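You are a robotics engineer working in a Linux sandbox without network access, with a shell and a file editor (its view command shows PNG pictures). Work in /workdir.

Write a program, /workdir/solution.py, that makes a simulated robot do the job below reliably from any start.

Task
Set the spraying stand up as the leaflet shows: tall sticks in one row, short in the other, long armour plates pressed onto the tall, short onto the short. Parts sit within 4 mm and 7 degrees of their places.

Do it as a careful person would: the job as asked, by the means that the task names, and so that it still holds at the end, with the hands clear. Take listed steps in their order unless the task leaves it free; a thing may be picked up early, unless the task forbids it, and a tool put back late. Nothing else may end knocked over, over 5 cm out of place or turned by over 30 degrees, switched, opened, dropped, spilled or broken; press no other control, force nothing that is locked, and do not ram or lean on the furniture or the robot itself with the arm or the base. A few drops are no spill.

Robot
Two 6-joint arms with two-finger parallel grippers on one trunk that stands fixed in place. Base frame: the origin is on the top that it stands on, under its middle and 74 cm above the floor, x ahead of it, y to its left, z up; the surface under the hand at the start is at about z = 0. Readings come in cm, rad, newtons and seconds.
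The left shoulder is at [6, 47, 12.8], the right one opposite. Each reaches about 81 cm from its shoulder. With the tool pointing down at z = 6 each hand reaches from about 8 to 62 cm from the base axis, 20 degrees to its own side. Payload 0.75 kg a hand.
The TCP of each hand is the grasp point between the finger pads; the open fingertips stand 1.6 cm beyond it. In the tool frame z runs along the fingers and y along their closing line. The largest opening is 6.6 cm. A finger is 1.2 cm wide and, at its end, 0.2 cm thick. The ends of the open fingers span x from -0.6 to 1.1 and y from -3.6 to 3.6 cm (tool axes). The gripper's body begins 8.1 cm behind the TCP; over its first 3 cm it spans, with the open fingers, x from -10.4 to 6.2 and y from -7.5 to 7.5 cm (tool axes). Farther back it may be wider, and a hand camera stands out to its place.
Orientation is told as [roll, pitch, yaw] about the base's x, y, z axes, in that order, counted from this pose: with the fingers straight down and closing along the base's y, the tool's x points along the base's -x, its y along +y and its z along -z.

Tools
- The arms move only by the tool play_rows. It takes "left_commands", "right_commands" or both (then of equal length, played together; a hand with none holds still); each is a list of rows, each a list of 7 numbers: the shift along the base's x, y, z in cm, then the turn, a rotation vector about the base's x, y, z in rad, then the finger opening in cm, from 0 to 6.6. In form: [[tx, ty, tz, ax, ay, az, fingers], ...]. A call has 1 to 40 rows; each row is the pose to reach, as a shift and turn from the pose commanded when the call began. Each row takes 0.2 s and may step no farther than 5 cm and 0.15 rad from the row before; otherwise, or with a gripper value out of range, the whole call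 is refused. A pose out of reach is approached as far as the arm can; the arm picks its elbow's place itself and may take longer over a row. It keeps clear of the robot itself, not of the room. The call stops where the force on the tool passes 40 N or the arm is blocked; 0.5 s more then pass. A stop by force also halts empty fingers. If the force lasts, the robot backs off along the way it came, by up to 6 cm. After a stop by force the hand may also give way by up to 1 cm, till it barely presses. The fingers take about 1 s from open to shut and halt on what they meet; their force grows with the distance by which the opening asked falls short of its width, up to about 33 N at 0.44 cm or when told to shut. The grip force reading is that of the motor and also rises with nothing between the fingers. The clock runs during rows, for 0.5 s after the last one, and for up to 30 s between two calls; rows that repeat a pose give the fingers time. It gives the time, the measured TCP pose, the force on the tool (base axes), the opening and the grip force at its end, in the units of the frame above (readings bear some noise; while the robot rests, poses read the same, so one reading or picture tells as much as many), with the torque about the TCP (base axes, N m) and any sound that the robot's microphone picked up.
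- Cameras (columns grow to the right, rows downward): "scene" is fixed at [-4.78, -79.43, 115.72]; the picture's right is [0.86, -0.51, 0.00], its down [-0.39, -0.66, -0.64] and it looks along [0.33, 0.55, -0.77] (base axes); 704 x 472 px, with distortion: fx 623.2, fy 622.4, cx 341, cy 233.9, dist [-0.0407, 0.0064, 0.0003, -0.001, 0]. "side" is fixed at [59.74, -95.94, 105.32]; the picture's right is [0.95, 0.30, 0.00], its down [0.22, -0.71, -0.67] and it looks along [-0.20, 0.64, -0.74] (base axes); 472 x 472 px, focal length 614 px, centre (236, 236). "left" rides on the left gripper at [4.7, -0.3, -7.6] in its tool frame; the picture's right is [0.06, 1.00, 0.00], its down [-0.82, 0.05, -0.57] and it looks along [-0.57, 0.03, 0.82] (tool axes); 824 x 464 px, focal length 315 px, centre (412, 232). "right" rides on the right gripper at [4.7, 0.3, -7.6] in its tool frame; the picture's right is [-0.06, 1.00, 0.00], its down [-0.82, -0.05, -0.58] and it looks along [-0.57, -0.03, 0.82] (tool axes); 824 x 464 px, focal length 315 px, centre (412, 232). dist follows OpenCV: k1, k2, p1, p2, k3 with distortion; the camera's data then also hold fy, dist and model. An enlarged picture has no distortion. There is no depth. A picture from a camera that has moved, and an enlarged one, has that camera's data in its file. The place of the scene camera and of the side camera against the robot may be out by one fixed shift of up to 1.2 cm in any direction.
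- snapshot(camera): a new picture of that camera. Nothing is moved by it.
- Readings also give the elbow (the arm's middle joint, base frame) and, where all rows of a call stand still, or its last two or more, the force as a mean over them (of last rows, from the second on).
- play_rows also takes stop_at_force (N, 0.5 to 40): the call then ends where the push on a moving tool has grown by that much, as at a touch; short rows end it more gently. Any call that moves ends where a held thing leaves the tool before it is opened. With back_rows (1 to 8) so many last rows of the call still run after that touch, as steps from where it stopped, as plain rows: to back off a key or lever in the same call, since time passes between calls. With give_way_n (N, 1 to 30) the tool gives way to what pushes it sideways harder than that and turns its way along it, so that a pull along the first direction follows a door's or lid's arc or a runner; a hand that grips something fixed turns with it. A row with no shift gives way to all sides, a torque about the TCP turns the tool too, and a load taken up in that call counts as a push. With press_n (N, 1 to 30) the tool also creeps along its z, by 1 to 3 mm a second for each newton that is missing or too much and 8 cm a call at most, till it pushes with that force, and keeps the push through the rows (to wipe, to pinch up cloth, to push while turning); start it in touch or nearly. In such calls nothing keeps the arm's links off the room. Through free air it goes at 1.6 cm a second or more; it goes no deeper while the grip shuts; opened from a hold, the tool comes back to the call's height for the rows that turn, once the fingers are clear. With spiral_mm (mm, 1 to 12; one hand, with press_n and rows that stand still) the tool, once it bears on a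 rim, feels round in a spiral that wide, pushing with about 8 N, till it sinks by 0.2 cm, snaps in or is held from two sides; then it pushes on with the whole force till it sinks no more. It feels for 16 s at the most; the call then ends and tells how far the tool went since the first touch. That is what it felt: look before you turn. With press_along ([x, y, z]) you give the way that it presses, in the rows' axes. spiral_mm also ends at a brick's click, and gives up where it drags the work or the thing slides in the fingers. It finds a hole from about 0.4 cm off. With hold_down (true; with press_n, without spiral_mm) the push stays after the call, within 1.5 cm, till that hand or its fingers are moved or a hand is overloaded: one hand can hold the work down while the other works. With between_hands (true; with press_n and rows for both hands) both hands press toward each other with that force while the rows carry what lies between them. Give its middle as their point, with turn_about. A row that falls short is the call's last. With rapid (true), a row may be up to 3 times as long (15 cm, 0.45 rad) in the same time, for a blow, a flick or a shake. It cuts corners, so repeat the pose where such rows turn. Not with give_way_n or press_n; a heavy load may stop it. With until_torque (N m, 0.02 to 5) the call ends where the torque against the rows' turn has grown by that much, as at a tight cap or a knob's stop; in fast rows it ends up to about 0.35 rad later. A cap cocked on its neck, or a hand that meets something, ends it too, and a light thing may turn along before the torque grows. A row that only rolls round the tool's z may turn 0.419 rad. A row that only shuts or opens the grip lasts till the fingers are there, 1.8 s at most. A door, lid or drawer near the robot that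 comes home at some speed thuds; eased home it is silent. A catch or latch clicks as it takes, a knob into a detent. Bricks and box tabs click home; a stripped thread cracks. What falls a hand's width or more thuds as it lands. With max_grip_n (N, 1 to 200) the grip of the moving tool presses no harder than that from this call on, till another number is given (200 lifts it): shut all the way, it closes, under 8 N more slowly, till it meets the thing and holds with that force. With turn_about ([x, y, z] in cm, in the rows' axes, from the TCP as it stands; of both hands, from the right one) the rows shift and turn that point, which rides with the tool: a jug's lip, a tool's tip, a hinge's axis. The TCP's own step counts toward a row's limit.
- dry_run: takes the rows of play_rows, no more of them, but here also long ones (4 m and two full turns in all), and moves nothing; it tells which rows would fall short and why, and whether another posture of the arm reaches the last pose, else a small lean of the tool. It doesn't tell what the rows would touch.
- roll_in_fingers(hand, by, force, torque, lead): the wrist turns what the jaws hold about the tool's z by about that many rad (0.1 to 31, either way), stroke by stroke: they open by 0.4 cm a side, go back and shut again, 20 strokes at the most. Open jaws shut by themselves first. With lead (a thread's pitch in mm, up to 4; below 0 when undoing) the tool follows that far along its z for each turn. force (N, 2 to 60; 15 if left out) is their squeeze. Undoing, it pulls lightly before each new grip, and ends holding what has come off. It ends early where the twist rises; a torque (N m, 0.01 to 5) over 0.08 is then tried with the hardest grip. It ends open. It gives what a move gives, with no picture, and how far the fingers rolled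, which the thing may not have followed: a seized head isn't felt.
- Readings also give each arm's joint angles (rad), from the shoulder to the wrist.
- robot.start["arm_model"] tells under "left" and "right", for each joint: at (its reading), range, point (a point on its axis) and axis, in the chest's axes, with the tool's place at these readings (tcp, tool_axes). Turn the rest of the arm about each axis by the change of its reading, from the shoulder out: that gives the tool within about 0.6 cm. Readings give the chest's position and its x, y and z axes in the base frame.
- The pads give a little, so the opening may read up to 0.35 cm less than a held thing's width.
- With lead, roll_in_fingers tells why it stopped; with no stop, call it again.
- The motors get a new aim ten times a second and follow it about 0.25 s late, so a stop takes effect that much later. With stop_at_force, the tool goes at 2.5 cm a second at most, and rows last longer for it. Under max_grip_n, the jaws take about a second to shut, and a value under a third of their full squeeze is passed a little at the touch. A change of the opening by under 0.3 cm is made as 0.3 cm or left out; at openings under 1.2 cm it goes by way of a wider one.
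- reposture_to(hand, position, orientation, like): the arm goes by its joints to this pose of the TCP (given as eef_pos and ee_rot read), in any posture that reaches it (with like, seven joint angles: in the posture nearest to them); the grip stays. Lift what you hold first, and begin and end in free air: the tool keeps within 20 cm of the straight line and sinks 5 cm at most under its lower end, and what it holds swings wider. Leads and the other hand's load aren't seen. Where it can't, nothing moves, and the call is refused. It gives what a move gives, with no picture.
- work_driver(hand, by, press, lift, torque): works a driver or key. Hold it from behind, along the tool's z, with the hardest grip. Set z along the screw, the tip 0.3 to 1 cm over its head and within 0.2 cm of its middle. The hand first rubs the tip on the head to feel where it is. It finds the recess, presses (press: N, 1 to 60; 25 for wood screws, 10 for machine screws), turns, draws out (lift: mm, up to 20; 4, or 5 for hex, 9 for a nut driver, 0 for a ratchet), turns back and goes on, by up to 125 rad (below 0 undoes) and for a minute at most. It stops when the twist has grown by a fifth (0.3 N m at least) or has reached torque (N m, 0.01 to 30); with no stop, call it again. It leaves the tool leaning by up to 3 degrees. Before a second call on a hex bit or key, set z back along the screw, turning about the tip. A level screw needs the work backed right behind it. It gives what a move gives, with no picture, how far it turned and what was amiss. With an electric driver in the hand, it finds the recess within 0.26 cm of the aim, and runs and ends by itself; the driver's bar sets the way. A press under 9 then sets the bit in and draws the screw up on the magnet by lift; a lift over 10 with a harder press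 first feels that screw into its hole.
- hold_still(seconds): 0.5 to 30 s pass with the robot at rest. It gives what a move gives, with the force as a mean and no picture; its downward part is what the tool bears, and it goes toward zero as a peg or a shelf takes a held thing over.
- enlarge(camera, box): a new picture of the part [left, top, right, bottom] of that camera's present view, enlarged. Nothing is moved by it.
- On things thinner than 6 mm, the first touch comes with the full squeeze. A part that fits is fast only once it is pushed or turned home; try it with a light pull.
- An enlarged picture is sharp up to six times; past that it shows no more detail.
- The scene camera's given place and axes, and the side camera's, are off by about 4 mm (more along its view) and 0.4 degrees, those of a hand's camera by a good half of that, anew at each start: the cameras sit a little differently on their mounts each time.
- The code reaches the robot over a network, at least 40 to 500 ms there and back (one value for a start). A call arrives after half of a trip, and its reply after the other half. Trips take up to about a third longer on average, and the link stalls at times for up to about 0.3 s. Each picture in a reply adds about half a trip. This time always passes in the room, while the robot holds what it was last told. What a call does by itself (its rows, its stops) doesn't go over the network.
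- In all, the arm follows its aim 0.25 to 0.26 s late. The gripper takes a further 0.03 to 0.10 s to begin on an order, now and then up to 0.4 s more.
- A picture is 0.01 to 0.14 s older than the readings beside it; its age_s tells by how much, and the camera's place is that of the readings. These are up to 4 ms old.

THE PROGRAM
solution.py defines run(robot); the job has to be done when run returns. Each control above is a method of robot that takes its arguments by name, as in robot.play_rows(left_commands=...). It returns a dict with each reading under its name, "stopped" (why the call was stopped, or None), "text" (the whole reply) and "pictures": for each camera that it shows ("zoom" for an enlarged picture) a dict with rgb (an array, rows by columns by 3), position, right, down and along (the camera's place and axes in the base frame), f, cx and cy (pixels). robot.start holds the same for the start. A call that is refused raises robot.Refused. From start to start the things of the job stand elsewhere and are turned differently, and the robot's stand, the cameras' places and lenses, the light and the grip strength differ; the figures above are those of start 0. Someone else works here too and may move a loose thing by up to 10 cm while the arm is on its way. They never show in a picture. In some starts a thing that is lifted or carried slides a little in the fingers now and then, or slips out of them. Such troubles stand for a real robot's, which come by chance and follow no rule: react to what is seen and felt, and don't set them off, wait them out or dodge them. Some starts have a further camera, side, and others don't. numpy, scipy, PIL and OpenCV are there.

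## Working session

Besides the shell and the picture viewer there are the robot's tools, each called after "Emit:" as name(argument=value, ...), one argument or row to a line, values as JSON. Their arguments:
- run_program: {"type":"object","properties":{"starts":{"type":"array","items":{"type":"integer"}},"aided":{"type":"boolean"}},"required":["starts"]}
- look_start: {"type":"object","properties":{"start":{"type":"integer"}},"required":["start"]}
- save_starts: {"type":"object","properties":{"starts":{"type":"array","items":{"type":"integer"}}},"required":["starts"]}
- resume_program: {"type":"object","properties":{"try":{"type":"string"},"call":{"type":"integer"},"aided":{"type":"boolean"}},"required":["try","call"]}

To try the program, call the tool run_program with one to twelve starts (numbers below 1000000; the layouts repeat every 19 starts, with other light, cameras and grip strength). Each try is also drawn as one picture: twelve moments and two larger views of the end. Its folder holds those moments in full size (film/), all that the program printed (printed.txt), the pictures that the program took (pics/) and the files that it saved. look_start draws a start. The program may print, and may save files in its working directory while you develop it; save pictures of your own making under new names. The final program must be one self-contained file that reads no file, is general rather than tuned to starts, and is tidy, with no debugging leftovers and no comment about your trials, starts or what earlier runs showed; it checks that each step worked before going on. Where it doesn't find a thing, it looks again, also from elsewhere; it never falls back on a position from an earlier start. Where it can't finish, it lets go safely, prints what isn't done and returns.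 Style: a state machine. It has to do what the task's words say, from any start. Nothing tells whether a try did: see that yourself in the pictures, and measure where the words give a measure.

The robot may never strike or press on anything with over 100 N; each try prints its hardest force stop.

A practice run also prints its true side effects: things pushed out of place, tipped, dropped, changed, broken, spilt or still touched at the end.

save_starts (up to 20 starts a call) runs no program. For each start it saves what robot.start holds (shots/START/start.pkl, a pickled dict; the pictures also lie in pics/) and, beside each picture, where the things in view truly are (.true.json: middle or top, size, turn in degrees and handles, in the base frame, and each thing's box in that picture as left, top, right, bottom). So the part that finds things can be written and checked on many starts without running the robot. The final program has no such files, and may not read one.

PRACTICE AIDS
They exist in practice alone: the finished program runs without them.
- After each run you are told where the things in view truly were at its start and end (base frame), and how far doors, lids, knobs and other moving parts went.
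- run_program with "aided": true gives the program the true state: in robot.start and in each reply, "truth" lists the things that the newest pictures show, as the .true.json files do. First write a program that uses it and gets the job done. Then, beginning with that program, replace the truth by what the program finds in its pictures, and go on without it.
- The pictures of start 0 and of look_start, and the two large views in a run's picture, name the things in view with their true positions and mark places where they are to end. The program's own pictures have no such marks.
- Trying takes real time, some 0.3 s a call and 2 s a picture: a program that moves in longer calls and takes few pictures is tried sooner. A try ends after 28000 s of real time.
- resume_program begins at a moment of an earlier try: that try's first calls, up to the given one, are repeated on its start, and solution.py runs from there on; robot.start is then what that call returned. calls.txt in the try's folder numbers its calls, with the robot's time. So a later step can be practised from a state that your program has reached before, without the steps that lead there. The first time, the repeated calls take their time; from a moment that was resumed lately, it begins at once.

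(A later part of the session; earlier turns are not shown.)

Emit:
run_program(
  starts=[0,3,9],
)

```text
start 0: the program crashed; ended at 34 s after 15 calls; force stops 0; side effects: none; picture: runs/005_start0/film.png
truly, at the start (base frame, cm): tall painting stick middle [44.0, 9.0, 6.1], turned -90.0 degrees; tall painting stick middle [44.0, 14.0, 6.1], turned -90.0 degrees; tall painting stick middle [44.0, 19.0, 6.1], turned -90.0 degrees; tall painting stick middle [44.0, 24.0, 6.1], turned -90.0 degrees; short painting stick middle [44.0, -29.0, 4.6], turned -90.0 degrees; short painting stick middle [44.0, -34.0, 4.6], turned -90.0 degrees; short painting stick middle [44.0, -39.0, 4.6], turned -90.0 degrees; short painting stick middle [44.0, -44.0, 4.6], turned -90.0 degrees; long bent armour plate middle [35.1, 4.6, 1.5], turned -14.0 degrees; long bent armour plate middle [48.5, 31.5, 1.0], turned -19.0 degrees; long bent armour plate middle [15.6, -7.0, 0.7], turned -141.0 degrees; long bent armour plate middle [25.6, 23.4, 1.5], turned 119.0 degrees; short bent armour plate middle [38.7, -24.5, 1.5], turned 83.0 degrees; short bent armour plate middle [46.2, -48.2, 1.5], turned 133.0 degrees; short bent armour plate middle [23.2, -6.7, 1.5], turned 99.0 degrees; short bent armour plate middle [27.6, -32.7, 1.5], turned 81.0 degrees
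truly, at the end (base frame, cm): tall painting stick middle [44.0, 9.0, 6.1], turned -90.0 degrees; tall painting stick middle [44.0, 14.0, 6.1], turned -90.0 degrees; tall painting stick middle [44.0, 19.0, 6.1], turned -90.0 degrees; tall painting stick middle [44.0, 24.0, 6.1], turned -90.0 degrees; short painting stick middle [44.0, -29.0, 4.6], turned -90.0 degrees; short painting stick middle [44.0, -34.0, 4.6], turned -90.0 degrees; short painting stick middle [44.0, -39.0, 4.6], turned -90.0 degrees; short painting stick middle [44.0, -44.0, 4.6], turned -90.0 degrees; long bent armour plate middle [35.1, 4.6, 1.5], turned -14.0 degrees; long bent armour plate middle [48.5, 31.5, 1.0], turned -19.0 degrees; long bent armour plate middle [15.6, -7.0, 0.7], turned -141.0 degrees; long bent armour plate middle [25.6, 23.4, 1.5], turned 119.0 degrees; short bent armour plate middle [38.7, -24.5, 1.5], turned 83.0 degrees; short bent armour plate middle [46.2, -48.2, 1.5], turned 133.0 degrees; short bent armour plate middle [23.2, -6.7, 1.5], turned 99.0 degrees; short bent armour plate middle [27.6, -32.7, 1.5], turned 81.0 degrees
 left marks 464 jump [1.53 0.51 0.26] [ 5.25 -1.43 -1.85] 0.3
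 left marks 444 jump [0.32 0.13 0.01] [-0.09 -0.08  0.09] 0.3
 left marks 328 jump [-0.03 -0.14 -0.01] [-0.18 -0.14 -0.06] 0.0
 left marks 296 jump [-0.05  0.04 -0.1 ] [0.04 0.13 0.05] 0.0
 left marks 281 jump [-0.12 -0.06 -0.09] [ 0.18 -0.23  0.02] 0.0
 left marks 130 jump [-0.1   0.09  0.08] [-0.24 -0.11 -0.13] 0.0
stand [ 6.05 -0.04 -0.01]
[-1.05 -0.24  0.48  4.13  3.06  1.73] [ 0.   -1.67 -1.14 -2.43 -4.81  0.  ] [ 1.95  1.43  0.14  0.1  -0.05  0.15] [-0.05 -0.1  -0.1 ]
Traceback (most recent call last):
  File "solution.py", line 715, in run
    g.calib();a=g.arms['left'];m=g.mat[:3,3]
    ~~~~~~~^^
  File "solution.py", line 710, in calib
    s.go(a,[22,a.side*40,26],0,0)
    ~~~~^^^^^^^^^^^^^^^^^^^^^^^^^
  File "solution.py", line 698, in go
    arm.move([arm.joints_for(pose(p,tool_rotation(yaw*DEG,lean*DEG)))],**kw)
    ~~~~~~~~^^^^^^^^^^^^^^^^^^^^^^^^^^^^^^^^^^^^^^^^^^^^^^^^^^^^^^^^^^^^^^^^
  File "solution.py", line 333, in move
    raise Trouble(f"the {self.name} arm was stopped: {stopped}")
<run_path>.Trouble: the left arm was stopped: stopped in row 10 (left hand): the arm was blocked; the commanded pose is now the measured one

start 3: the program ran to its end; ended at 122 s after 72 calls; force stops 0; side effects: none; picture: runs/005_start3/film.png
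truly, at the start (base frame, cm): tall painting stick middle [44.0, 19.0, 6.1], turned -90.0 degrees; tall painting stick middle [44.0, 24.0, 6.1], turned -90.0 degrees; tall painting stick middle [44.0, 29.0, 6.1], turned -90.0 degrees; tall painting stick middle [44.0, 34.0, 6.1], turned -90.0 degrees; short painting stick middle [44.0, -19.0, 4.6], turned -90.0 degrees; short painting stick middle [44.0, -24.0, 4.6], turned -90.0 degrees; short painting stick middle [44.0, -29.0, 4.6], turned -90.0 degrees; short painting stick middle [44.0, -34.0, 4.6], turned -90.0 degrees; long bent armour plate middle [48.3, 16.0, 1.5], turned 71.0 degrees; long bent armour plate middle [31.6, 37.7, 1.5], turned 63.0 degrees; long bent armour plate middle [22.7, 22.3, 1.5], turned 138.0 degrees; long bent armour plate middle [27.0, 1.4, 1.5], turned 35.0 degrees; short bent armour plate middle [44.5, -14.8, 1.5], turned -143.0 degrees; short bent armour plate middle [51.5, -30.3, 1.0], turned -89.0 degrees; short bent armour plate middle [26.1, 8.8, 1.5], turned 76.0 degrees; short bent armour plate middle [24.0, -25.1, 1.5], turned -17.0 degrees
truly, at the end (base frame, cm): tall painting stick middle [44.0, 19.0, 6.1], turned -90.0 degrees; tall painting stick middle [44.0, 24.0, 6.1], turned -90.0 degrees; tall painting stick middle [44.0, 29.0, 6.1], turned -90.0 degrees; tall painting stick middle [44.0, 34.0, 6.1], turned -90.0 degrees; short painting stick middle [44.0, -19.0, 4.6], turned -90.0 degrees; short painting stick middle [44.0, -24.0, 4.6], turned -90.0 degrees; short painting stick middle [44.0, -29.0, 4.6], turned -90.0 degrees; short painting stick middle [44.0, -34.0, 4.6], turned -90.0 degrees; long bent armour plate middle [48.3, 16.0, 1.5], turned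 71.0 degrees; long bent armour plate middle [31.6, 37.7, 1.5], turned 63.0 degrees; long bent armour plate middle [22.7, 22.3, 1.5], turned 138.0 degrees; long bent armour plate middle [27.0, 1.4, 1.5], turned 35.0 degrees; short bent armour plate middle [44.5, -14.8, 1.5], turned -143.0 degrees; short bent armour plate middle [51.5, -30.3, 1.0], turned -89.0 degrees; short bent armour plate middle [26.1, 8.8, 1.5], turned 76.0 degrees; short bent armour plate middle [24.0, -25.1, 1.5], turned -17.0 degrees
 left marks 447 jump [ 0.81 -0.17 -0.34] [ 0.96 -0.58 -1.76] 0.3
 left marks 437 jump [ 0.3  -0.07  0.23] [-0.44 -0.08 -0.31] 0.3
 left marks 332 jump [0.11 0.06 0.06] [ 0.02 -0.19  0.04] 0.0
 left marks 298 jump [ 0.07  0.12 -0.12] [-0.11  0.05 -0.04] 0.0
 left marks 301 jump [ 0.12 -0.05  0.12] [ 0.1  -0.02  0.04] 0.0
 left marks 121 jump [-0.08  0.02  0.04] [-0.03 -0.09 -0.1 ] 0.0
stand [5.95 0.13 0.01]
[-0.54 -0.03  0.38  0.67  0.48  1.39] [ 0.   -1.42 -0.35 -3.07  5.78  0.  ] [-0.04  0.4   0.33  0.13 -0.09 -0.29] [-0.31  0.09  0.04]
 right marks 620 jump [-0.35 -0.45 -0.43] [-0.59 -1.63 -4.53] 0.3
 right marks 484 jump [0.19 0.14 0.17] [-0.28 -0.17  0.24] 0.3
 right marks 349 jump [0.14 0.07 0.  ] [ 0.14 -0.07 -0.09] 0.0
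 right marks 458 jump [ 0.04 -0.11 -0.07] [0.06 0.13 0.06] 0.0
 right marks 449 jump [0.14 0.07 0.13] [-0.06  0.03 -0.12] 0.0
 right marks 144 jump [-0.07 -0.02  0.02] [ 0.05 -0.06  0.14] 0.0
[ 0.11 -0.45  0.67  1.9  -0.64 -4.1 ] [ 0.    0.96  0.63 -1.95  2.99  0.  ] [ 0.69 -0.06  0.36 -0.11 -0.03 -0.22] [0.07 0.05 0.02]
[0.48 0.53 0.3  0.07] [-0.83 -2.74  5.23  0.18 -5.45 -8.43] [  2.25 -11.74  -2.27  -1.86   0.55  -2.43]
 left marks 361 jump [0.02 0.07 0.02] [-0.01  0.02  0.02] 0.0
[0.1  0.22 0.11 0.46] [-0.32 -2.37 -8.17 -9.62 -0.12 14.82] [  0.57 -11.37  -0.67  -6.54   6.17   8.82]
[0.23 0.11 0.2  0.16] [-0.17 -0.17 -5.91 -3.65  8.25  1.4 ] [ 3.33  6.14  1.59 -9.65  2.25  7.4 ]
[0.36 0.12 0.15 0.12] [ 0.87  1.8   0.06  3.2  -1.86 -1.08] [-3.17  1.56 -7.63 -2.8   4.73  4.92]
 left marks 394 jump [-0.01 -0.02 -0.01] [ 0.03  0.01 -0.01] 0.0
[0.15 0.15 0.14 0.2 ] [ 0.96  1.63  2.45 -4.37  0.84  2.18] [-3.3  10.63  2.29  1.63 -4.18 -3.82]
[0.21 0.23 0.14 0.13] [ 2.22  0.83  1.95 -5.54 -0.65  7.89] [-1.28 -9.36  9.45  0.46 -1.75  1.89]
[0.2  0.08 0.06 0.1 ] [-2.14  0.66 -1.46  0.95 -0.66  0.18] [ 1.76 -9.54  1.98  2.68  5.42  6.18]
 left marks 420 jump [-0.01 -0.02 -0.01] [ 0.01 -0.03 -0.02] 0.0
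[0.07 0.06 0.06 0.07] [-2.82  1.21 -0.32  6.56  2.21 -5.91] [ -6.32  10.89  -8.75  12.56   3.15 -11.91]
[0.17 0.17 0.14 0.07] [-1.55 -0.48  0.23  1.26  1.95 -4.06] [ 1.95  8.52 -7.8  -4.74  4.7   1.94]
[0.38 0.15 0.02 0.18] [ 2.02  0.43  2.81 -8.6   0.66  6.73] [-1.58 -8.07 -3.51 -2.6  -3.17  0.73]
 left marks 426 jump [0.01 0.02 0.  ] [-0.01  0.03  0.  ] 0.0

start 9: the program ran to its end; ended at 100 s after 72 calls; force stops 0; side effects: none; picture: runs/005_start9/film.png
truly, at the start (base frame, cm): tall painting stick middle [39.0, 19.0, 6.1], turned -90.0 degrees; tall painting stick middle [39.0, 24.0, 6.1], turned -90.0 degrees; tall painting stick middle [39.0, 29.0, 6.1], turned -90.0 degrees; tall painting stick middle [39.0, 34.0, 6.1], turned -90.0 degrees; short painting stick middle [39.0, -19.0, 4.6], turned -90.0 degrees; short painting stick middle [39.0, -24.0, 4.6], turned -90.0 degrees; short painting stick middle [39.0, -29.0, 4.6], turned -90.0 degrees; short painting stick middle [39.0, -34.0, 4.6], turned -90.0 degrees; long bent armour plate middle [35.1, 18.8, 1.5], turned -111.0 degrees; long bent armour plate middle [30.2, 31.9, 1.5], turned 99.0 degrees; long bent armour plate middle [23.8, -8.5, 1.5], turned -18.0 degrees; long bent armour plate middle [23.3, 4.7, 1.5], turned 25.0 degrees; short bent armour plate middle [47.0, -1.7, 0.9], turned -51.0 degrees; short bent armour plate middle [44.2, -41.5, 0.7], turned 7.0 degrees; short bent armour plate middle [21.5, -21.3, 1.5], turned -46.0 degrees; short bent armour plate middle [13.7, -30.7, 0.9], turned 88.0 degrees
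truly, at the end (base frame, cm): tall painting stick middle [39.0, 19.0, 6.1], turned -90.0 degrees; tall painting stick middle [39.0, 24.0, 6.1], turned -90.0 degrees; tall painting stick middle [39.0, 29.0, 6.1], turned -90.0 degrees; tall painting stick middle [39.0, 34.0, 6.1], turned -90.0 degrees; short painting stick middle [39.0, -19.0, 4.6], turned -90.0 degrees; short painting stick middle [39.0, -24.0, 4.6], turned -90.0 degrees; short painting stick middle [39.0, -29.0, 4.6], turned -90.0 degrees; short painting stick middle [39.0, -34.0, 4.6], turned -90.0 degrees; long bent armour plate middle [35.1, 18.8, 1.5], turned -111.0 degrees; long bent armour plate middle [30.2, 31.9, 1.5], turned 99.0 degrees; long bent armour plate middle [23.8, -8.5, 1.5], turned -18.0 degrees; long bent armour plate middle [23.3, 4.7, 1.5], turned 25.0 degrees; short bent armour plate middle [47.0, -1.7, 0.9], turned -51.0 degrees; short bent armour plate middle [44.2, -41.5, 0.7], turned 7.0 degrees; short bent armour plate middle [21.5, -21.3, 1.5], turned -46.0 degrees; short bent armour plate middle [13.7, -30.7, 0.9], turned 88.0 degrees
 left marks 448 jump [ 0.28  0.57 -0.08] [ 0.38 -0.32  5.82] 0.2
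 left marks 426 jump [-0.04  0.14  0.03] [ 0.39 -0.18 -0.13] 0.3
 left marks 331 jump [-0.1  -0.03  0.03] [-0.07 -0.15 -0.02] 0.0
 left marks 283 jump [ 0.03  0.11 -0.18] [-0.08  0.04 -0.02] 0.0
 left marks 288 jump [ 0.03 -0.03  0.02] [ 0.1  -0.05  0.04] 0.0
 left marks 129 jump [-0.07  0.01  0.04] [-0.03 -0.07 -0.11] 0.0
stand [6.03 0.1  0.  ]
[ 0.02 -0.05  0.39  0.64 -0.14 -5.63] [ 0.   -1.84 -1.98 -3.02  4.77  0.  ] [0.69 0.67 0.19 0.08 0.19 0.1 ] [ 0.1  -0.07 -0.02]
 right marks 624 jump [-0.11 -0.45 -0.36] [-2.06  1.9  -1.53] 0.3
 right marks 499 jump [-0.08  0.09  0.05] [-0.19 -0.14 -0.08] 0.2
 right marks 357 jump [0.05 0.17 0.05] [ 0.18 -0.22  0.1 ] 0.0
 right marks 447 jump [-0.03 -0.05 -0.18] [ 0.06  0.03 -0.03] 0.0
 right marks 438 jump [0.02 0.04 0.02] [-0.11 -0.   -0.04] 0.0
 right marks 136 jump [-0.1  -0.03  0.01] [ 0.06 -0.13  0.13] 0.0
[ 0.32  0.31 -0.39 -0.62  2.71 -1.4 ] [ 0.   -0.1  -1.5  -3.54 -0.23  0.  ] [ 1.22  0.54  0.11  0.08 -0.02  0.1 ] [0.03 0.08 0.03]
[0.77 0.59 0.41 0.15] [-2.71  0.48  0.95 -1.89 -3.19 -3.09] [ 0.79 -8.52  3.76  4.11 -9.19  3.37]
 left marks 348 jump [-0.01  0.06 -0.01] [0.01 0.04 0.05] 0.0
[0.17 0.07 0.12 0.11] [ 1.84  1.61  0.17 -1.76 -4.72  8.2 ] [ 2.64 11.03 -5.62  5.   -0.24  2.2 ]
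[0.17 0.17 0.09 0.12] [-2.87  0.99 -1.14  3.41 -2.83  0.71] [-3.05 10.41 -3.96  3.21  3.17  0.97]
[0.17 0.22 0.1  0.11] [ 1.97  3.22 -5.21 -2.11  2.95 -1.07] [-1.42 -6.62  2.29  3.89 -3.05  4.93]
 left marks 392 jump [-0.03 -0.   -0.03] [ 0.02 -0.02 -0.02] 0.0
[0.08 0.07 0.12 0.14] [-0.3   2.45  1.11 -1.64 -1.51  1.28] [-0.93 11.45 -7.19 -7.64 -6.85  7.28]
[0.11 0.21 0.07 0.12] [-0.36  1.54  0.07  7.44 -1.66 -3.93] [ 1.57 11.03 -5.12  1.45 -7.76  2.07]
[0.1  0.11 0.15 0.23] [-3.73  0.97  2.24 -2.96 -6.53  0.66] [-1.34 10.26 -5.98  3.04 -0.53 -5.34]
 left marks 413 jump [ 0.01 -0.03 -0.  ] [ 0.04  0.02 -0.02] 0.0
[0.18 0.06 0.01 0.12] [-3.45 -1.45  2.    2.13 -1.79  2.14] [ 0.22  4.93  5.77  1.62 -7.96 -2.76]
[0.12 0.07 0.08 0.07] [-1.2  -1.86  2.95 -0.69 -2.27 -2.21] [  2.34 -10.86  10.45  -2.66  -8.27   3.62]
[0.2  0.18 0.11 0.12] [ 0.54  2.46 -0.47 -3.22 -4.88  3.68] [-2.42 11.46 -7.97  2.78  1.12 -2.32]
 left marks 406 jump [0.01 0.02 0.01] [-0.01  0.03 -0.01] 0.0
```

```bash
cd /workdir; ls src dev runs; cat runs/005_start0/calls.txt | tail -5; ls runs/005_start0/film
```

```text
dev:
a1.py
a10.py
a11.py
a12.py
a2.py
a3.py
a4.py
a5.py
a6.py
a7.py
a8.py
a9.py
base.py
build.sh
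lib.py
m1.py
t1.py
ut.py
x1.py
x1r.py

runs:
002_start0
003_start0
004_start0
004_start19
005_start0
005_start3
005_start9

src:
10_head.py
20_kin.py
25_arm.py
30_view.py
40_locate.py
11 26.5 s play_rows
12 26.7 s snapshot
13 30.4 s play_rows
14 30.6 s snapshot
15 33.6 s play_rows
00_0s.png
01_0s.png
02_8s.png
03_8s.png
04_16s.png
05_16s.png
06_24s.png
07_24s.png
08_30s.png
09_30s.png
10_34s.png
11_34s.png
```

View /workdir/runs/005_start0/film.png

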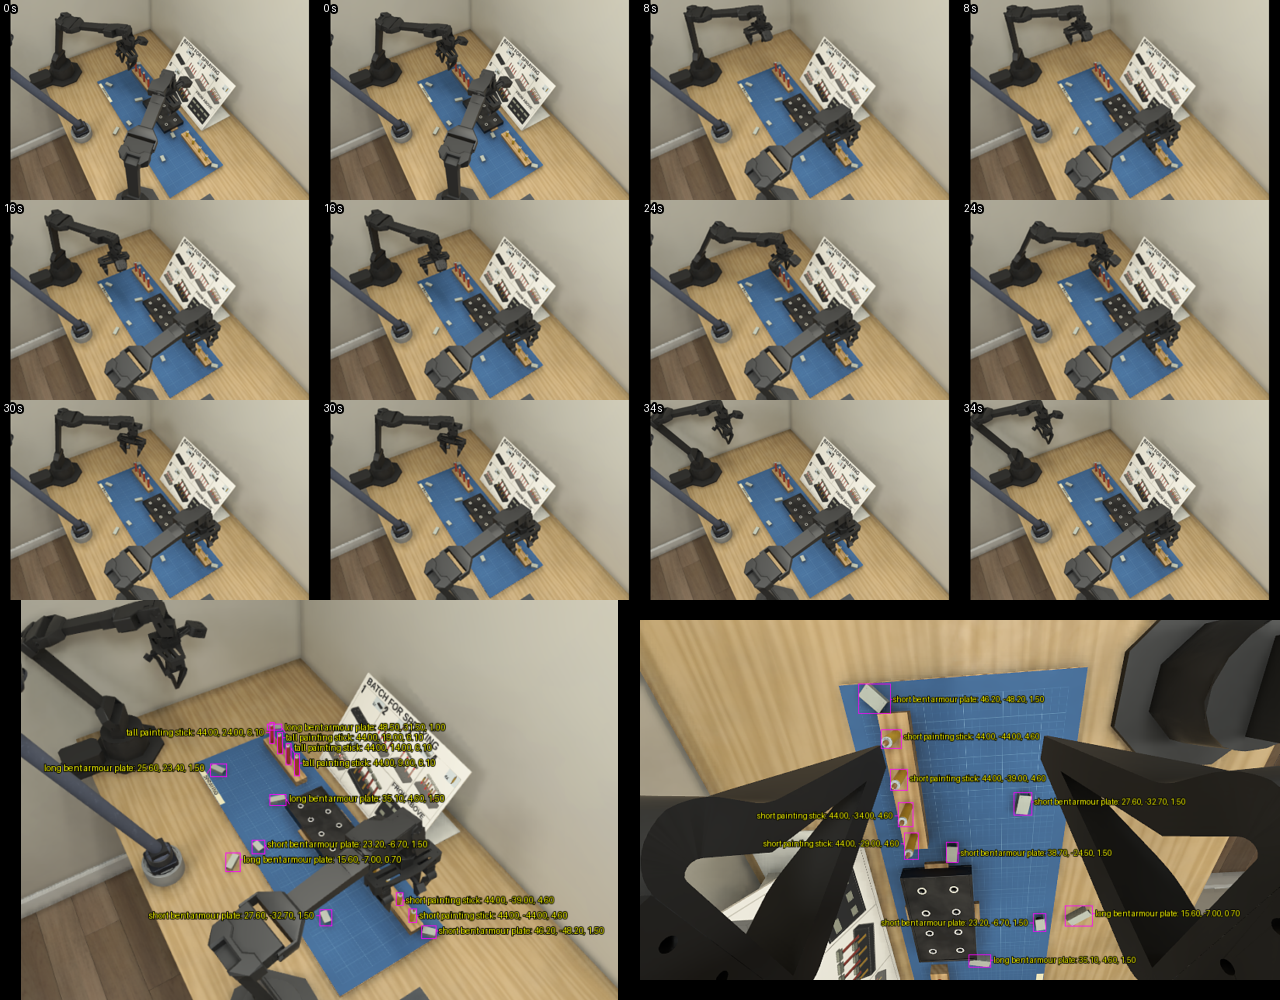

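```bash
cd /workdir; ls; ls src dev runs; wc -l src/*; cat src/10_head.py src/20_kin.py
```

```text
__pycache__
dev
pics
runs
shots
solution.py
src
start0
v
dev:
a1.py
a10.py
a11.py
a12.py
a2.py
a3.py
a4.py
a5.py
a6.py
a7.py
a8.py
a9.py
base.py
build.sh
lib.py
m1.py
t1.py
ut.py
x1.py
x1r.py

runs:
002_start0
003_start0
004_start0
004_start19
005_start0
005_start3
005_start9

src:
10_head.py
20_kin.py
25_arm.py
30_view.py
40_locate.py
  116 src/10_head.py
  112 src/20_kin.py
  118 src/25_arm.py
  157 src/30_view.py
  175 src/40_locate.py
  678 total
"""Sets up the spraying stand: tall sticks, long plates, short sticks, short plates.

The arms are calibrated as they work, from what the hand cameras see of the
mat's grid and the stand's rings. Every part is located, picked, measured in
the fingers, put in its place and then checked in a new picture.
Lengths are in cm, angles in rad; poses are 4 x 4 matrices in the base frame.
"""
import itertools
from dataclasses import dataclass, field

import cv2
import numpy as np
from scipy.ndimage import gaussian_filter1d
from scipy.optimize import least_squares
from scipy.spatial.transform import Rotation

DEG = np.pi / 180
PIXEL_CENTRE = 0.5
EX, EY, EZ = np.eye(3)

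# Sizes of the things on the table.
MAT_HALF = np.array([15.0, 40.0])
MAT_TOP = 0.8
GRID_STEP = 5.0
GRID_MARGIN = 2.0
STAND_HALF = np.array([5.8, 11.3])
STAND_TOP = 3.2
HOLE_PITCH = 5.4
RING_RADIUS = 0.78
HOLES = np.array([[row * HOLE_PITCH / 2, col * HOLE_PITCH / 2, STAND_TOP]
                  for row in (1, -1) for col in (-3, -1, 1, 3)])


class Trouble(Exception):
    """A step did not work; the state machine decides what to do about it."""


# ---------------------------------------------------------------- geometry

def unit(v):
    v = np.asarray(v, float)
    return v / np.maximum(np.linalg.norm(v, axis=-1, keepdims=True), 1e-12)


def rot(vector):
    return Rotation.from_rotvec(vector).as_matrix()


def rotvec(matrix):
    return Rotation.from_matrix(matrix).as_rotvec()


def pose(position=(0, 0, 0), rotation=None):
    T = np.eye(4)
    T[:3, 3] = position
    if rotation is not None:
        T[:3, :3] = rotation
    return T


def flat_pose(x, y, yaw, z=0.0):
    return pose((x, y, z), rot(EZ * yaw))


def inv(T):
    return pose(-T[:3, :3].T @ T[:3, 3], T[:3, :3].T)


def apply(T, points):
    return np.asarray(points, float) @ T[:3, :3].T + T[:3, 3]


def shifted(T, shift):
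    return pose(T[:3, 3] + shift, T[:3, :3])


def nudged(T, step):
    """T shifted by step[:3] and turned by step[3:], both in its own axes."""
    return T @ pose(step[:3], rot(step[3:]))


def offset(A, B):
    """The step that nudges A onto B."""
    D = inv(A) @ B
    return np.r_[D[:3, 3], rotvec(D[:3, :3])]


def angle_between(a, b):
    return float(np.arccos(np.clip(unit(a) @ unit(b), -1, 1)))


def angle_about(axis, a, b):
    """Signed angle about axis from a to b; a and b may be stacks of vectors."""
    a = a - (a @ axis)[..., None] * axis
    b = b - (b @ axis)[..., None] * axis
    return np.arctan2(np.cross(a, b) @ axis, np.sum(a * b, -1))


def wrap(angle):
    return (angle + np.pi) % (2 * np.pi) - np.pi


def orthonormal(columns):
    u, _, v = np.linalg.svd(np.array(columns, float).T)
    return u @ v


def camera_pose(picture):
    return pose(picture["position"], orthonormal([picture[key] for key in ("right", "down", "along")]))


def tool_rotation(yaw, lean=0.0):
    """Fingers down, then leant towards the heading yaw; the camera trails behind."""
    return rot(EZ * yaw) @ rot(-EY * lean) @ np.diag([-1.0, 1.0, -1.0])


# -------------------------------------------------------------- kinematics

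class Kinematics:
    """Forward and inverse kinematics of one arm, for stacks of postures."""
    MOVING = [0, 1, 3, 4, 5, 6]

    def __init__(self, model, chest):
        self.q0 = np.array(model["at"])[self.MOVING]
        self.limits = np.array(model["range"])[self.MOVING]
        self.points = np.array(model["point"])[self.MOVING] + chest
        self.axes = unit(np.array(model["axis"])[self.MOVING])
        self.tool = pose(np.array(model["tcp"]) + chest, orthonormal(model["tool_axes"]))
        self.cross = np.array([np.cross(np.eye(3), axis) for axis in self.axes])
        self.shoulder, elbow, wrist = self.points[[1, 2, 4]]
        self.wrist_in_tool = apply(inv(self.tool), wrist)
        outward = unit((wrist - self.shoulder) * [1, 1, 0])
        bones = np.array([elbow - self.shoulder, wrist - elbow])
        self.lengths = np.linalg.norm(bones, axis=1)
        upper, fore = np.arctan2(bones[:, 2], bones @ outward)
        self.angles0 = np.array([np.arctan2(outward[1], outward[0]), upper, fore - upper])
        self.signs = np.sign([self.axes[0, 2], *(self.axes[1:3] @ np.cross(outward, EZ))])
        self.bend0 = angle_about(self.axes[4], self.axes[3], self.axes[5])

    def _turn(self, joint, angle):
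        K, angle = self.cross[joint], np.asarray(angle)[..., None, None]
        return np.eye(3) + np.sin(angle) * K + (1 - np.cos(angle)) * (K @ K)

    def chain(self, q):
        """Tool poses, and a point and the axis of every joint."""
        q = np.asarray(q, float)
        R = np.broadcast_to(np.eye(3), q.shape[:-1] + (3, 3))
        t = np.zeros(q.shape[:-1] + (3,))
        points, axes = [], []
        for j in range(6):
            points.append(R @ self.points[j] + t)
            axes.append(R @ self.axes[j])
            R = R @ self._turn(j, q[..., j] - self.q0[j])
            t = points[-1] - R @ self.points[j]
        T = np.zeros(q.shape[:-1] + (4, 4))
        T[..., :3, :3], T[..., :3, 3], T[..., 3, 3] = R, t, 1
        return T @ self.tool, np.stack(points, -2), np.stack(axes, -2)

    def forward(self, q):
        return self.chain(q)[0]

    def inverse(self, T):
        """Elbow-up postures for the tool poses T; NaN where out of reach."""
        R = T[..., :3, :3]
        wrist = R @ self.wrist_in_tool + T[..., :3, 3] - self.shoulder
        span = np.linalg.norm(wrist, axis=-1)
        a, b = self.lengths
        with np.errstate(invalid="ignore"):
            upper = np.arcsin(wrist[..., 2] / span) + np.arccos((a * a + span ** 2 - b * b) / (2 * a * span))
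            elbow = -np.arccos((span ** 2 - a * a - b * b) / (2 * a * b))
        angles = np.stack([np.arctan2(wrist[..., 1], wrist[..., 0]), upper, elbow], -1)
        turn = np.zeros(span.shape + (6,))
        turn[..., :3] = wrap(angles - self.angles0) * self.signs
        arm = self._turn(0, turn[..., 0]) @ self._turn(1, turn[..., 1]) @ self._turn(2, turn[..., 2])
        rest = np.swapaxes(arm, -1, -2) @ R @ self.tool[:3, :3].T
        roll_axis = rest @ self.axes[5]
        bend = np.arccos(np.clip(roll_axis @ self.axes[3], -1, 1))
        turn[..., 4] = np.sign(self.bend0) * bend - self.bend0
        bent = self._turn(4, turn[..., 4])
        turn[..., 3] = angle_about(self.axes[3], bent @ self.axes[5], roll_axis)
        rest = np.swapaxes(self._turn(3, turn[..., 3]) @ bent, -1, -2) @ rest
        turn[..., 5] = angle_about(self.axes[5], self.axes[4], rest @ self.axes[4])
        return wrap(self.q0 + turn)

    def comfort(self, q):
        """Least room left (rad) to a joint limit, a stretched elbow or a straight wrist."""
        limits = np.minimum(q - self.limits[:, 0], self.limits[:, 1] - q).min(-1)
        elbow = -(self.angles0[2] + self.signs[2] * (q[..., 2] - self.q0[2])) - 0.35
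        wrist = np.abs(self.bend0 + q[..., 4] - self.q0[4]) - 0.25
        return np.nan_to_num(np.minimum(limits, np.minimum(elbow, wrist)), nan=-9.0)

    def gravity_arms(self, q):
        """Lever of the hand's weight about each joint, in units of 30 cm."""
        T, points, axes = self.chain(q)
        centre = T[..., :3, 3] - 12 * T[..., :3, 2] - 2 * T[..., :3, 0]
        return np.sum(axes * np.cross(centre[..., None, :] - points, -EZ), -1) / 30


class Calibration:
    """Kalman filter over both arms' errors and the stand's place on the mat."""
    OFFSET, SAG, PLAY, BASE, EYE = slice(0, 6), slice(6, 12), slice(12, 18), slice(18, 21), slice(21, 27)
    SIZE = 27
    PLAY_SIGMA = np.array([1.5, 1.5, 1.5, 2.5, 2.5, 3.0]) * 1e-3

    def __init__(self, names, stand):
        per_arm = np.r_[np.array([2, 2, 2, 4, 4, 4]) * DEG, 0, 0.01, 0.01, 0.02, 0.02, 0,
                        self.PLAY_SIGMA, 1.5, 1.5, 0.4, [0.25] * 3, [0.3 * DEG] * 3]
        self.blocks = {name: slice(3 + i * self.SIZE, 3 + (i + 1) * self.SIZE) for i, name in enumerate(names)}
        self.x = np.r_[stand, np.zeros(self.SIZE * len(names))]
        self.P = np.diag(np.r_[0.5, 0.5, 1.0 * DEG, np.tile(per_arm, len(names))] ** 2)

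    @property
    def stand(self):
        return flat_pose(*self.x[:3])

    def errors(self, name):
        return self.x[self.blocks[name]]

    def forget_play(self, name, travel):
        """The play in a joint changes as the arm moves on."""
        keep = np.exp(-(np.abs(travel) + 0.3 * np.abs(travel).max()) / 0.15)
        index = np.arange(len(self.x))[self.blocks[name]][self.PLAY]
        self.x[index] *= keep
        self.P[index] *= keep[:, None]
        self.P[:, index] *= keep
        self.P[index, index] += (1 - keep ** 2) * self.PLAY_SIGMA ** 2
```

```bash
cd /workdir; cat src/25_arm.py src/30_view.py
```

```text
# -------------------------------------------------------------------- arms

WIDE_OPEN = 6.6
FINGER_TIP = 1.65
# Cross-sections of a finger in tool axes: z, x from, x to, gap behind the pad, thickness.
FINGER = np.array([[FINGER_TIP, -0.35, 0.7, 0.0, 0.2], [0.0, -1.0, 0.95, 0.05, 0.9], [-2.0, -2.0, 1.45, 0.2, 1.8],
                   [-4.6, -3.2, 2.5, 0.4, 2.7], [-5.6, -3.0, 2.4, 0.4, 2.7]])


def finger_corners(opening, side, sections=FINGER):
    return np.array([[x, side * (opening / 2 + y), z]
                     for z, x0, x1, y0, y1 in sections for x in (x0, x1) for y in (y0, y1)])


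class Arm:
    """One arm: where its hand truly is, and moves that allow for the joints' friction."""
    FRICTION = np.array([3.5, 9.0, 7.5, 6.0, 6.0, 6.0]) * 1e-3

    def __init__(self, robot, name, calibration):
        self.robot, self.name, self.calibration = robot, name, calibration
        start = robot.start
        self.kin = Kinematics(start["arm_model"][name], np.array(start["chest position"]))
        self.side = np.sign(self.kin.shoulder[1])
        self.slack = np.zeros(6)
        self.grip = WIDE_OPEN
        self.read(start)
        picture = start["pictures"][name]
        self.eye = inv(self.kin.forward(self.q)) @ camera_pose(picture)
        self.q_seen = self.q

    def read(self, reply):
        angles = Rotation.from_euler("xyz", reply[self.name + "_ee_rot"]).as_matrix()
        q = self.kin.inverse(pose(reply[self.name + "_eef_pos"], angles @ tool_rotation(0)))
        joints = np.array(reply[self.name + "_joint angles"])[Kinematics.MOVING]
        self.q = q if np.all(np.abs(q - joints) < 0.02) else joints
        self.opening = reply[self.name + "_opening"]
        self.force = np.array(reply[self.name + "_force"])

    def _bias(self, q, errors):
        C = Calibration
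        return errors[..., C.OFFSET] + errors[..., C.PLAY] + errors[..., C.SAG] * self.kin.gravity_arms(q)

    def tool_at(self, q, errors=None):
        """The true tool pose at these joint readings."""
        errors = self.calibration.errors(self.name) if errors is None else errors
        T = self.kin.forward(q + self._bias(q, errors))
        T[..., :3, 3] += errors[..., Calibration.BASE]
        return T

    def camera_in_tool(self, errors=None):
        errors = self.calibration.errors(self.name) if errors is None else errors
        return nudged(self.eye, errors[Calibration.EYE])

    @property
    def tool(self):
        return self.tool_at(self.q)

    def joints_for(self, T):
        """The joint readings at which the tool truly has the poses T."""
        errors = self.calibration.errors(self.name)
        T = np.array(T)
        T[..., :3, 3] -= errors[Calibration.BASE]
        q = self.kin.inverse(T)
        return q - self._bias(q - errors[Calibration.OFFSET], errors)

    def play(self, commands, grips=None, **options):
        """Sends joint commands as rows; returns why the call stopped, or None."""
        origin = self.kin.forward(self.q + self.slack)
        poses = self.kin.forward(commands)
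        grips = np.full(len(poses), self.grip) if grips is None else grips
        rows = np.c_[poses[:, :3, 3] - origin[:3, 3], rotvec(poses[:, :3, :3] @ origin[:3, :3].T), grips]
        self.reply = self.robot.play_rows(**{self.name + "_commands": rows.tolist()}, **options)
        self.read(self.reply)
        self.grip = float(grips[-1])
        self.slack = np.zeros(6) if self.reply["stopped"] else commands[-1] - self.q
        return self.reply["stopped"]

    def _eased(self, a, b, speed):
        """Joint commands from a to b, gentle at both ends and within the limits of a row."""
        poses = self.kin.forward(np.linspace(a, b, 21))
        shift = np.linalg.norm(np.diff(poses[:, :3, 3], axis=0), axis=1).max() * 20
        turn = np.linalg.norm(rotvec(poses[1:, :3, :3] @ poses[:-1, :3, :3].swapaxes(1, 2)), axis=1).max() * 20
        count = max(1, int(np.ceil(max(shift / speed, turn / 0.135))))
        pace = np.ones(1) if count == 1 else np.r_[0.5, np.ones(count - 1), 0.5]
        return a + (np.cumsum(pace) / pace.sum())[:, None] * (b - a)

    def _lead(self, start, goal, slack):
        """How far the command has to lie beyond the goal for each joint to get there."""
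        way = goal - start
        return slack + (np.sign(way) * self.FRICTION - slack) * ramp(np.abs(way), 0.0003, 0.002)

    def move(self, waypoints, grip=None, speed=4.0):
        """Moves through joint waypoints."""
        self.slack = np.clip(self.slack, -1.3 * self.FRICTION, 1.3 * self.FRICTION)
        self.grip = self.grip if grip is None else grip
        q, slack, commands = self.q, self.slack, []
        for goal in waypoints:
            lead = self._lead(q, goal, slack)
            commands += list(self._eased(q + slack, goal + lead, speed))
            q, slack = goal, lead
        commands.append(commands[-1])
        for part in np.array_split(np.array(commands), -(-len(commands) // 22)):
            stopped = self.play(part)
            if stopped:
                raise Trouble(f"the {self.name} arm was stopped: {stopped}")

    def settle(self, T, tolerance, point=(0, 0, 0), tries=5):
        """Small moves until this point of the tool is within tolerance of where T has it."""
        for _ in range(tries):
            if np.linalg.norm(apply(self.tool, point) - apply(T, point)) < tolerance:
                break
            self.move([self.joints_for(T)], speed=1.0)
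        return np.linalg.norm(apply(self.tool, point) - apply(T, point))

    def set_grip(self, opening, rows=3):
        return self.play(np.tile(self.q + self.slack, (rows, 1)), np.full(rows, opening))


# ---------------------------------------------------------------- pictures

# Log colour ratios (red / green, blue / green), counted from the plates' grey.
CHROMA = {"mat": (-0.375, 0.40), "wood": (0.195, -0.28), "grey": (0.0, 0.0),
          "red": (0.96, -0.19), "yellow": (0.33, -1.10)}


def log_colours(rgb):
    logs = np.log(cv2.GaussianBlur(rgb.astype(np.float32), (0, 0), 0.8) + 4)
    return np.dstack([logs[..., 0] - logs[..., 1], logs[..., 2] - logs[..., 1], logs[..., 1]])


def white_balance(rgb):
    """A camera's colour cast and exposure, from the blue of the mat."""
    logs = log_colours(rgb)
    blue = (logs[..., 1] - logs[..., 0] > 0.35) & (logs[..., 2] > np.log(45))
    if blue.mean() < 0.01:
        return None
    return (np.median(logs[blue], 0) - [*CHROMA["mat"], 0]).astype(np.float32)


def ramp(value, low, high):
    return np.clip((value - low) / (high - low), 0, 1)


def sample(image, pixels):
    """Bilinear values of an image at an array of pixel positions."""
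    flat = np.nan_to_num(pixels.reshape(-1, 2), nan=-9.0).clip(-9, 9999).astype(np.float32)
    padded = np.pad(flat, ((0, -len(flat) % 512 + 512), (0, 0))).reshape(-1, 512, 2)
    values = cv2.remap(image, padded, None, cv2.INTER_LINEAR)
    return values.reshape((-1,) + image.shape[2:])[:len(flat)].reshape(pixels.shape[:-1] + image.shape[2:])


class View:
    """One picture, with its camera's pose T and its pixels sorted by colour."""

    def __init__(self, picture, balance):
        self.T = camera_pose(picture)
        self.f, self.centre = picture["f"], np.array([picture["cx"], picture["cy"]]) - PIXEL_CENTRE
        rgb = np.ascontiguousarray(picture["rgb"])
        if "dist" in picture:
            given = np.array([[self.f, 0, self.centre[0]], [0, picture["fy"], self.centre[1]], [0, 0, 1]])
            plain = np.array([[self.f, 0, self.centre[0]], [0, self.f, self.centre[1]], [0, 0, 1]])
            rgb = cv2.undistort(rgb, given, np.array(picture["dist"], float), None, plain)
        self.rgb = cv2.GaussianBlur(rgb.astype(np.float32), (0, 0), 0.6)
        logs = log_colours(rgb) - balance
        a, b, self.light = cv2.split(logs)
        lit = ramp(self.light, -1.5, -1.1)
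        self.masks = {
            "mat": ramp(b - a, 0.38, 0.55) * lit,
            "wood": ramp(np.hypot(a - 0.22, b + 0.32), 0.24, 0.16) * lit,
            "grey": ramp(b - a, -0.33, -0.21) * ramp(b - a, 0.42, 0.26) * ramp(np.abs(a + b), 0.3, 0.2)
            * ramp(self.light, -0.75, -0.45),
            "red": ramp(a, 0.45, 0.65) * ramp(a + b, 0.15, 0.35) * ramp(self.light + a, -1.2, -0.8),
            "yellow": ramp(-b, 0.62, 0.80) * ramp(-b - a, 0.25, 0.42) * lit,
        }
        self.masks["white"] = self.masks["grey"] * ramp(self.light, -0.1, 0.2)
        self.free = np.pad(np.ones(np.array(a.shape) - 4, np.float32), 2)
        self.tool = None

    def hide_fingers(self, opening):
        cover = np.zeros(self.free.shape, np.uint8)
        for side in (-1, 1):
            pixels = self.project(apply(self.tool, finger_corners(opening, side)))
            cv2.fillConvexPoly(cover, cv2.convexHull(pixels.astype(np.int32)), 1)
        near = cv2.dilate(cover, np.ones((21, 21), np.uint8)) & (self.light < -0.7)
        cover = cv2.dilate(cv2.erode(cover, np.ones((11, 11), np.uint8)) | near, np.ones((3, 3), np.uint8))
        self.free = np.pad(1.0 - cover[2:-2, 2:-2], 2).astype(np.float32)

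    def project(self, points):
        local = (np.asarray(points, float) - self.T[:3, 3]) @ self.T[:3, :3]
        depth = np.where(local[..., 2:] > 0.5, local[..., 2:], np.nan)
        return local[..., :2] / depth * self.f + self.centre

    def rays(self, pixels):
        xy = (np.asarray(pixels, float) - self.centre) / self.f
        return np.concatenate([xy, np.ones(xy.shape[:-1] + (1,))], -1) @ self.T[:3, :3].T

    def on_level(self, pixels, z):
        rays = self.rays(pixels)
        return self.T[:3, 3] + rays * (z - self.T[2, 3]) / np.minimum(rays[..., 2:], -1e-3)

    def colour_at(self, name, points):
        return sample(self.masks[name], self.project(points))

    def shows(self, points):
        return sample(self.free, self.project(points)) > 0.99

    def _normals(self, points, outward, tangents):
        """Pixels of edge points, the edges' normals there, and how these pixels follow a shift."""
        pixels = self.project(points)
        along = unit(self.project(points + 0.01 * tangents) - pixels)
        normals = along[:, ::-1] * [1, -1]
        if outward is not None:
            normals *= np.sign(np.sum((self.project(points + 0.01 * outward) - pixels) * normals, 1))[:, None]
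        return pixels, along, normals

    def gradient(self, points, normals):
        """Pixels moved along the normals for each cm that the points are shifted."""
        local = (points - self.T[:3, 3]) @ self.T[:3, :3]
        rows = np.c_[normals, -np.sum(normals * local[:, :2], 1) / local[:, 2]]
        return (rows * self.f / local[:, 2:]) @ self.T[:3, :3].T

    def trace(self, points, tangents, outward, colour, reach):
        """Seeks near each point an edge of this colour or, with outward None, a bright line on it.

        Returns which points found one, their normals and the pixels where they found it.
        """
        pixels, along, normals = self._normals(points, outward, tangents)
        steps = np.arange(-reach - 3, reach + 3.01, 0.5)
        line = pixels[:, None] + steps[:, None] * normals[:, None]
        free = sample(self.free, line)
        mask = sample(self.masks[colour], line)
        profile = sum(sample(self.rgb, line + s * along[:, None]) for s in (-1.5, 0, 1.5)) / 3
        inner, outer = np.roll(mask, 5, 1), np.roll(mask, -5, 1)
        if outward is None:
            logs = np.log(profile[..., 0] + profile[..., 1] + 10)
            strength = (gaussian_filter1d(logs, 1.5, 1) - gaussian_filter1d(logs, 5.0, 1)) / 0.012
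            gate = inner * outer
        else:
            strength = np.linalg.norm(gaussian_filter1d(profile, 1.5, 1, order=1), axis=2) / 2.0
            gate = np.maximum(inner, np.roll(mask, 3, 1)) * (1 - 0.7 * outer)
            strength = strength ** 0.5
        peaks = (strength >= np.roll(strength, 1, 1)) & (strength > np.roll(strength, -1, 1))
        score = strength * gate * peaks * np.roll(free, 4, 1) * np.roll(free, -4, 1)
        score = np.nan_to_num(score * (np.abs(steps) <= reach) * (1 - 0.35 * (steps / reach) ** 2))
        best = np.clip(score.argmax(1), 1, len(steps) - 2)
        index = np.arange(len(points))
        before, top, after = (strength[index, best + k] for k in (-1, 0, 1))
        fine = np.clip((after - before) / np.maximum(2 * (2 * top - before - after), 1e-6), -0.5, 0.5)
        found = score[index, best] > 0.8
        return found, normals[found], (pixels + (steps[best] + 0.5 * fine)[:, None] * normals)[found]


def robust_weights(residuals, scale):
    return 1 / (1 + (residuals / scale) ** 2) ** 2


def segment(a, b, step):
    """Evenly spread points on a line, and its direction at each."""
    a, b = np.asarray(a, float), np.asarray(b, float)
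    count = max(1, round(np.linalg.norm(b - a) / step))
    points = a + ((np.arange(count) + 0.5) / count)[:, None] * (b - a)
    return points, np.tile(unit(b - a), (count, 1))


def circle(centre, radius, count):
    """Points on a level circle, with its tangents and outward directions."""
    angles = np.arange(count) * 2 * np.pi / count
    outward = np.c_[np.cos(angles), np.sin(angles), np.zeros(count)]
    return centre + radius * outward, np.cross(EZ, outward), outward


def stacked(pieces):
    return [np.concatenate(column) for column in zip(*pieces)]
```

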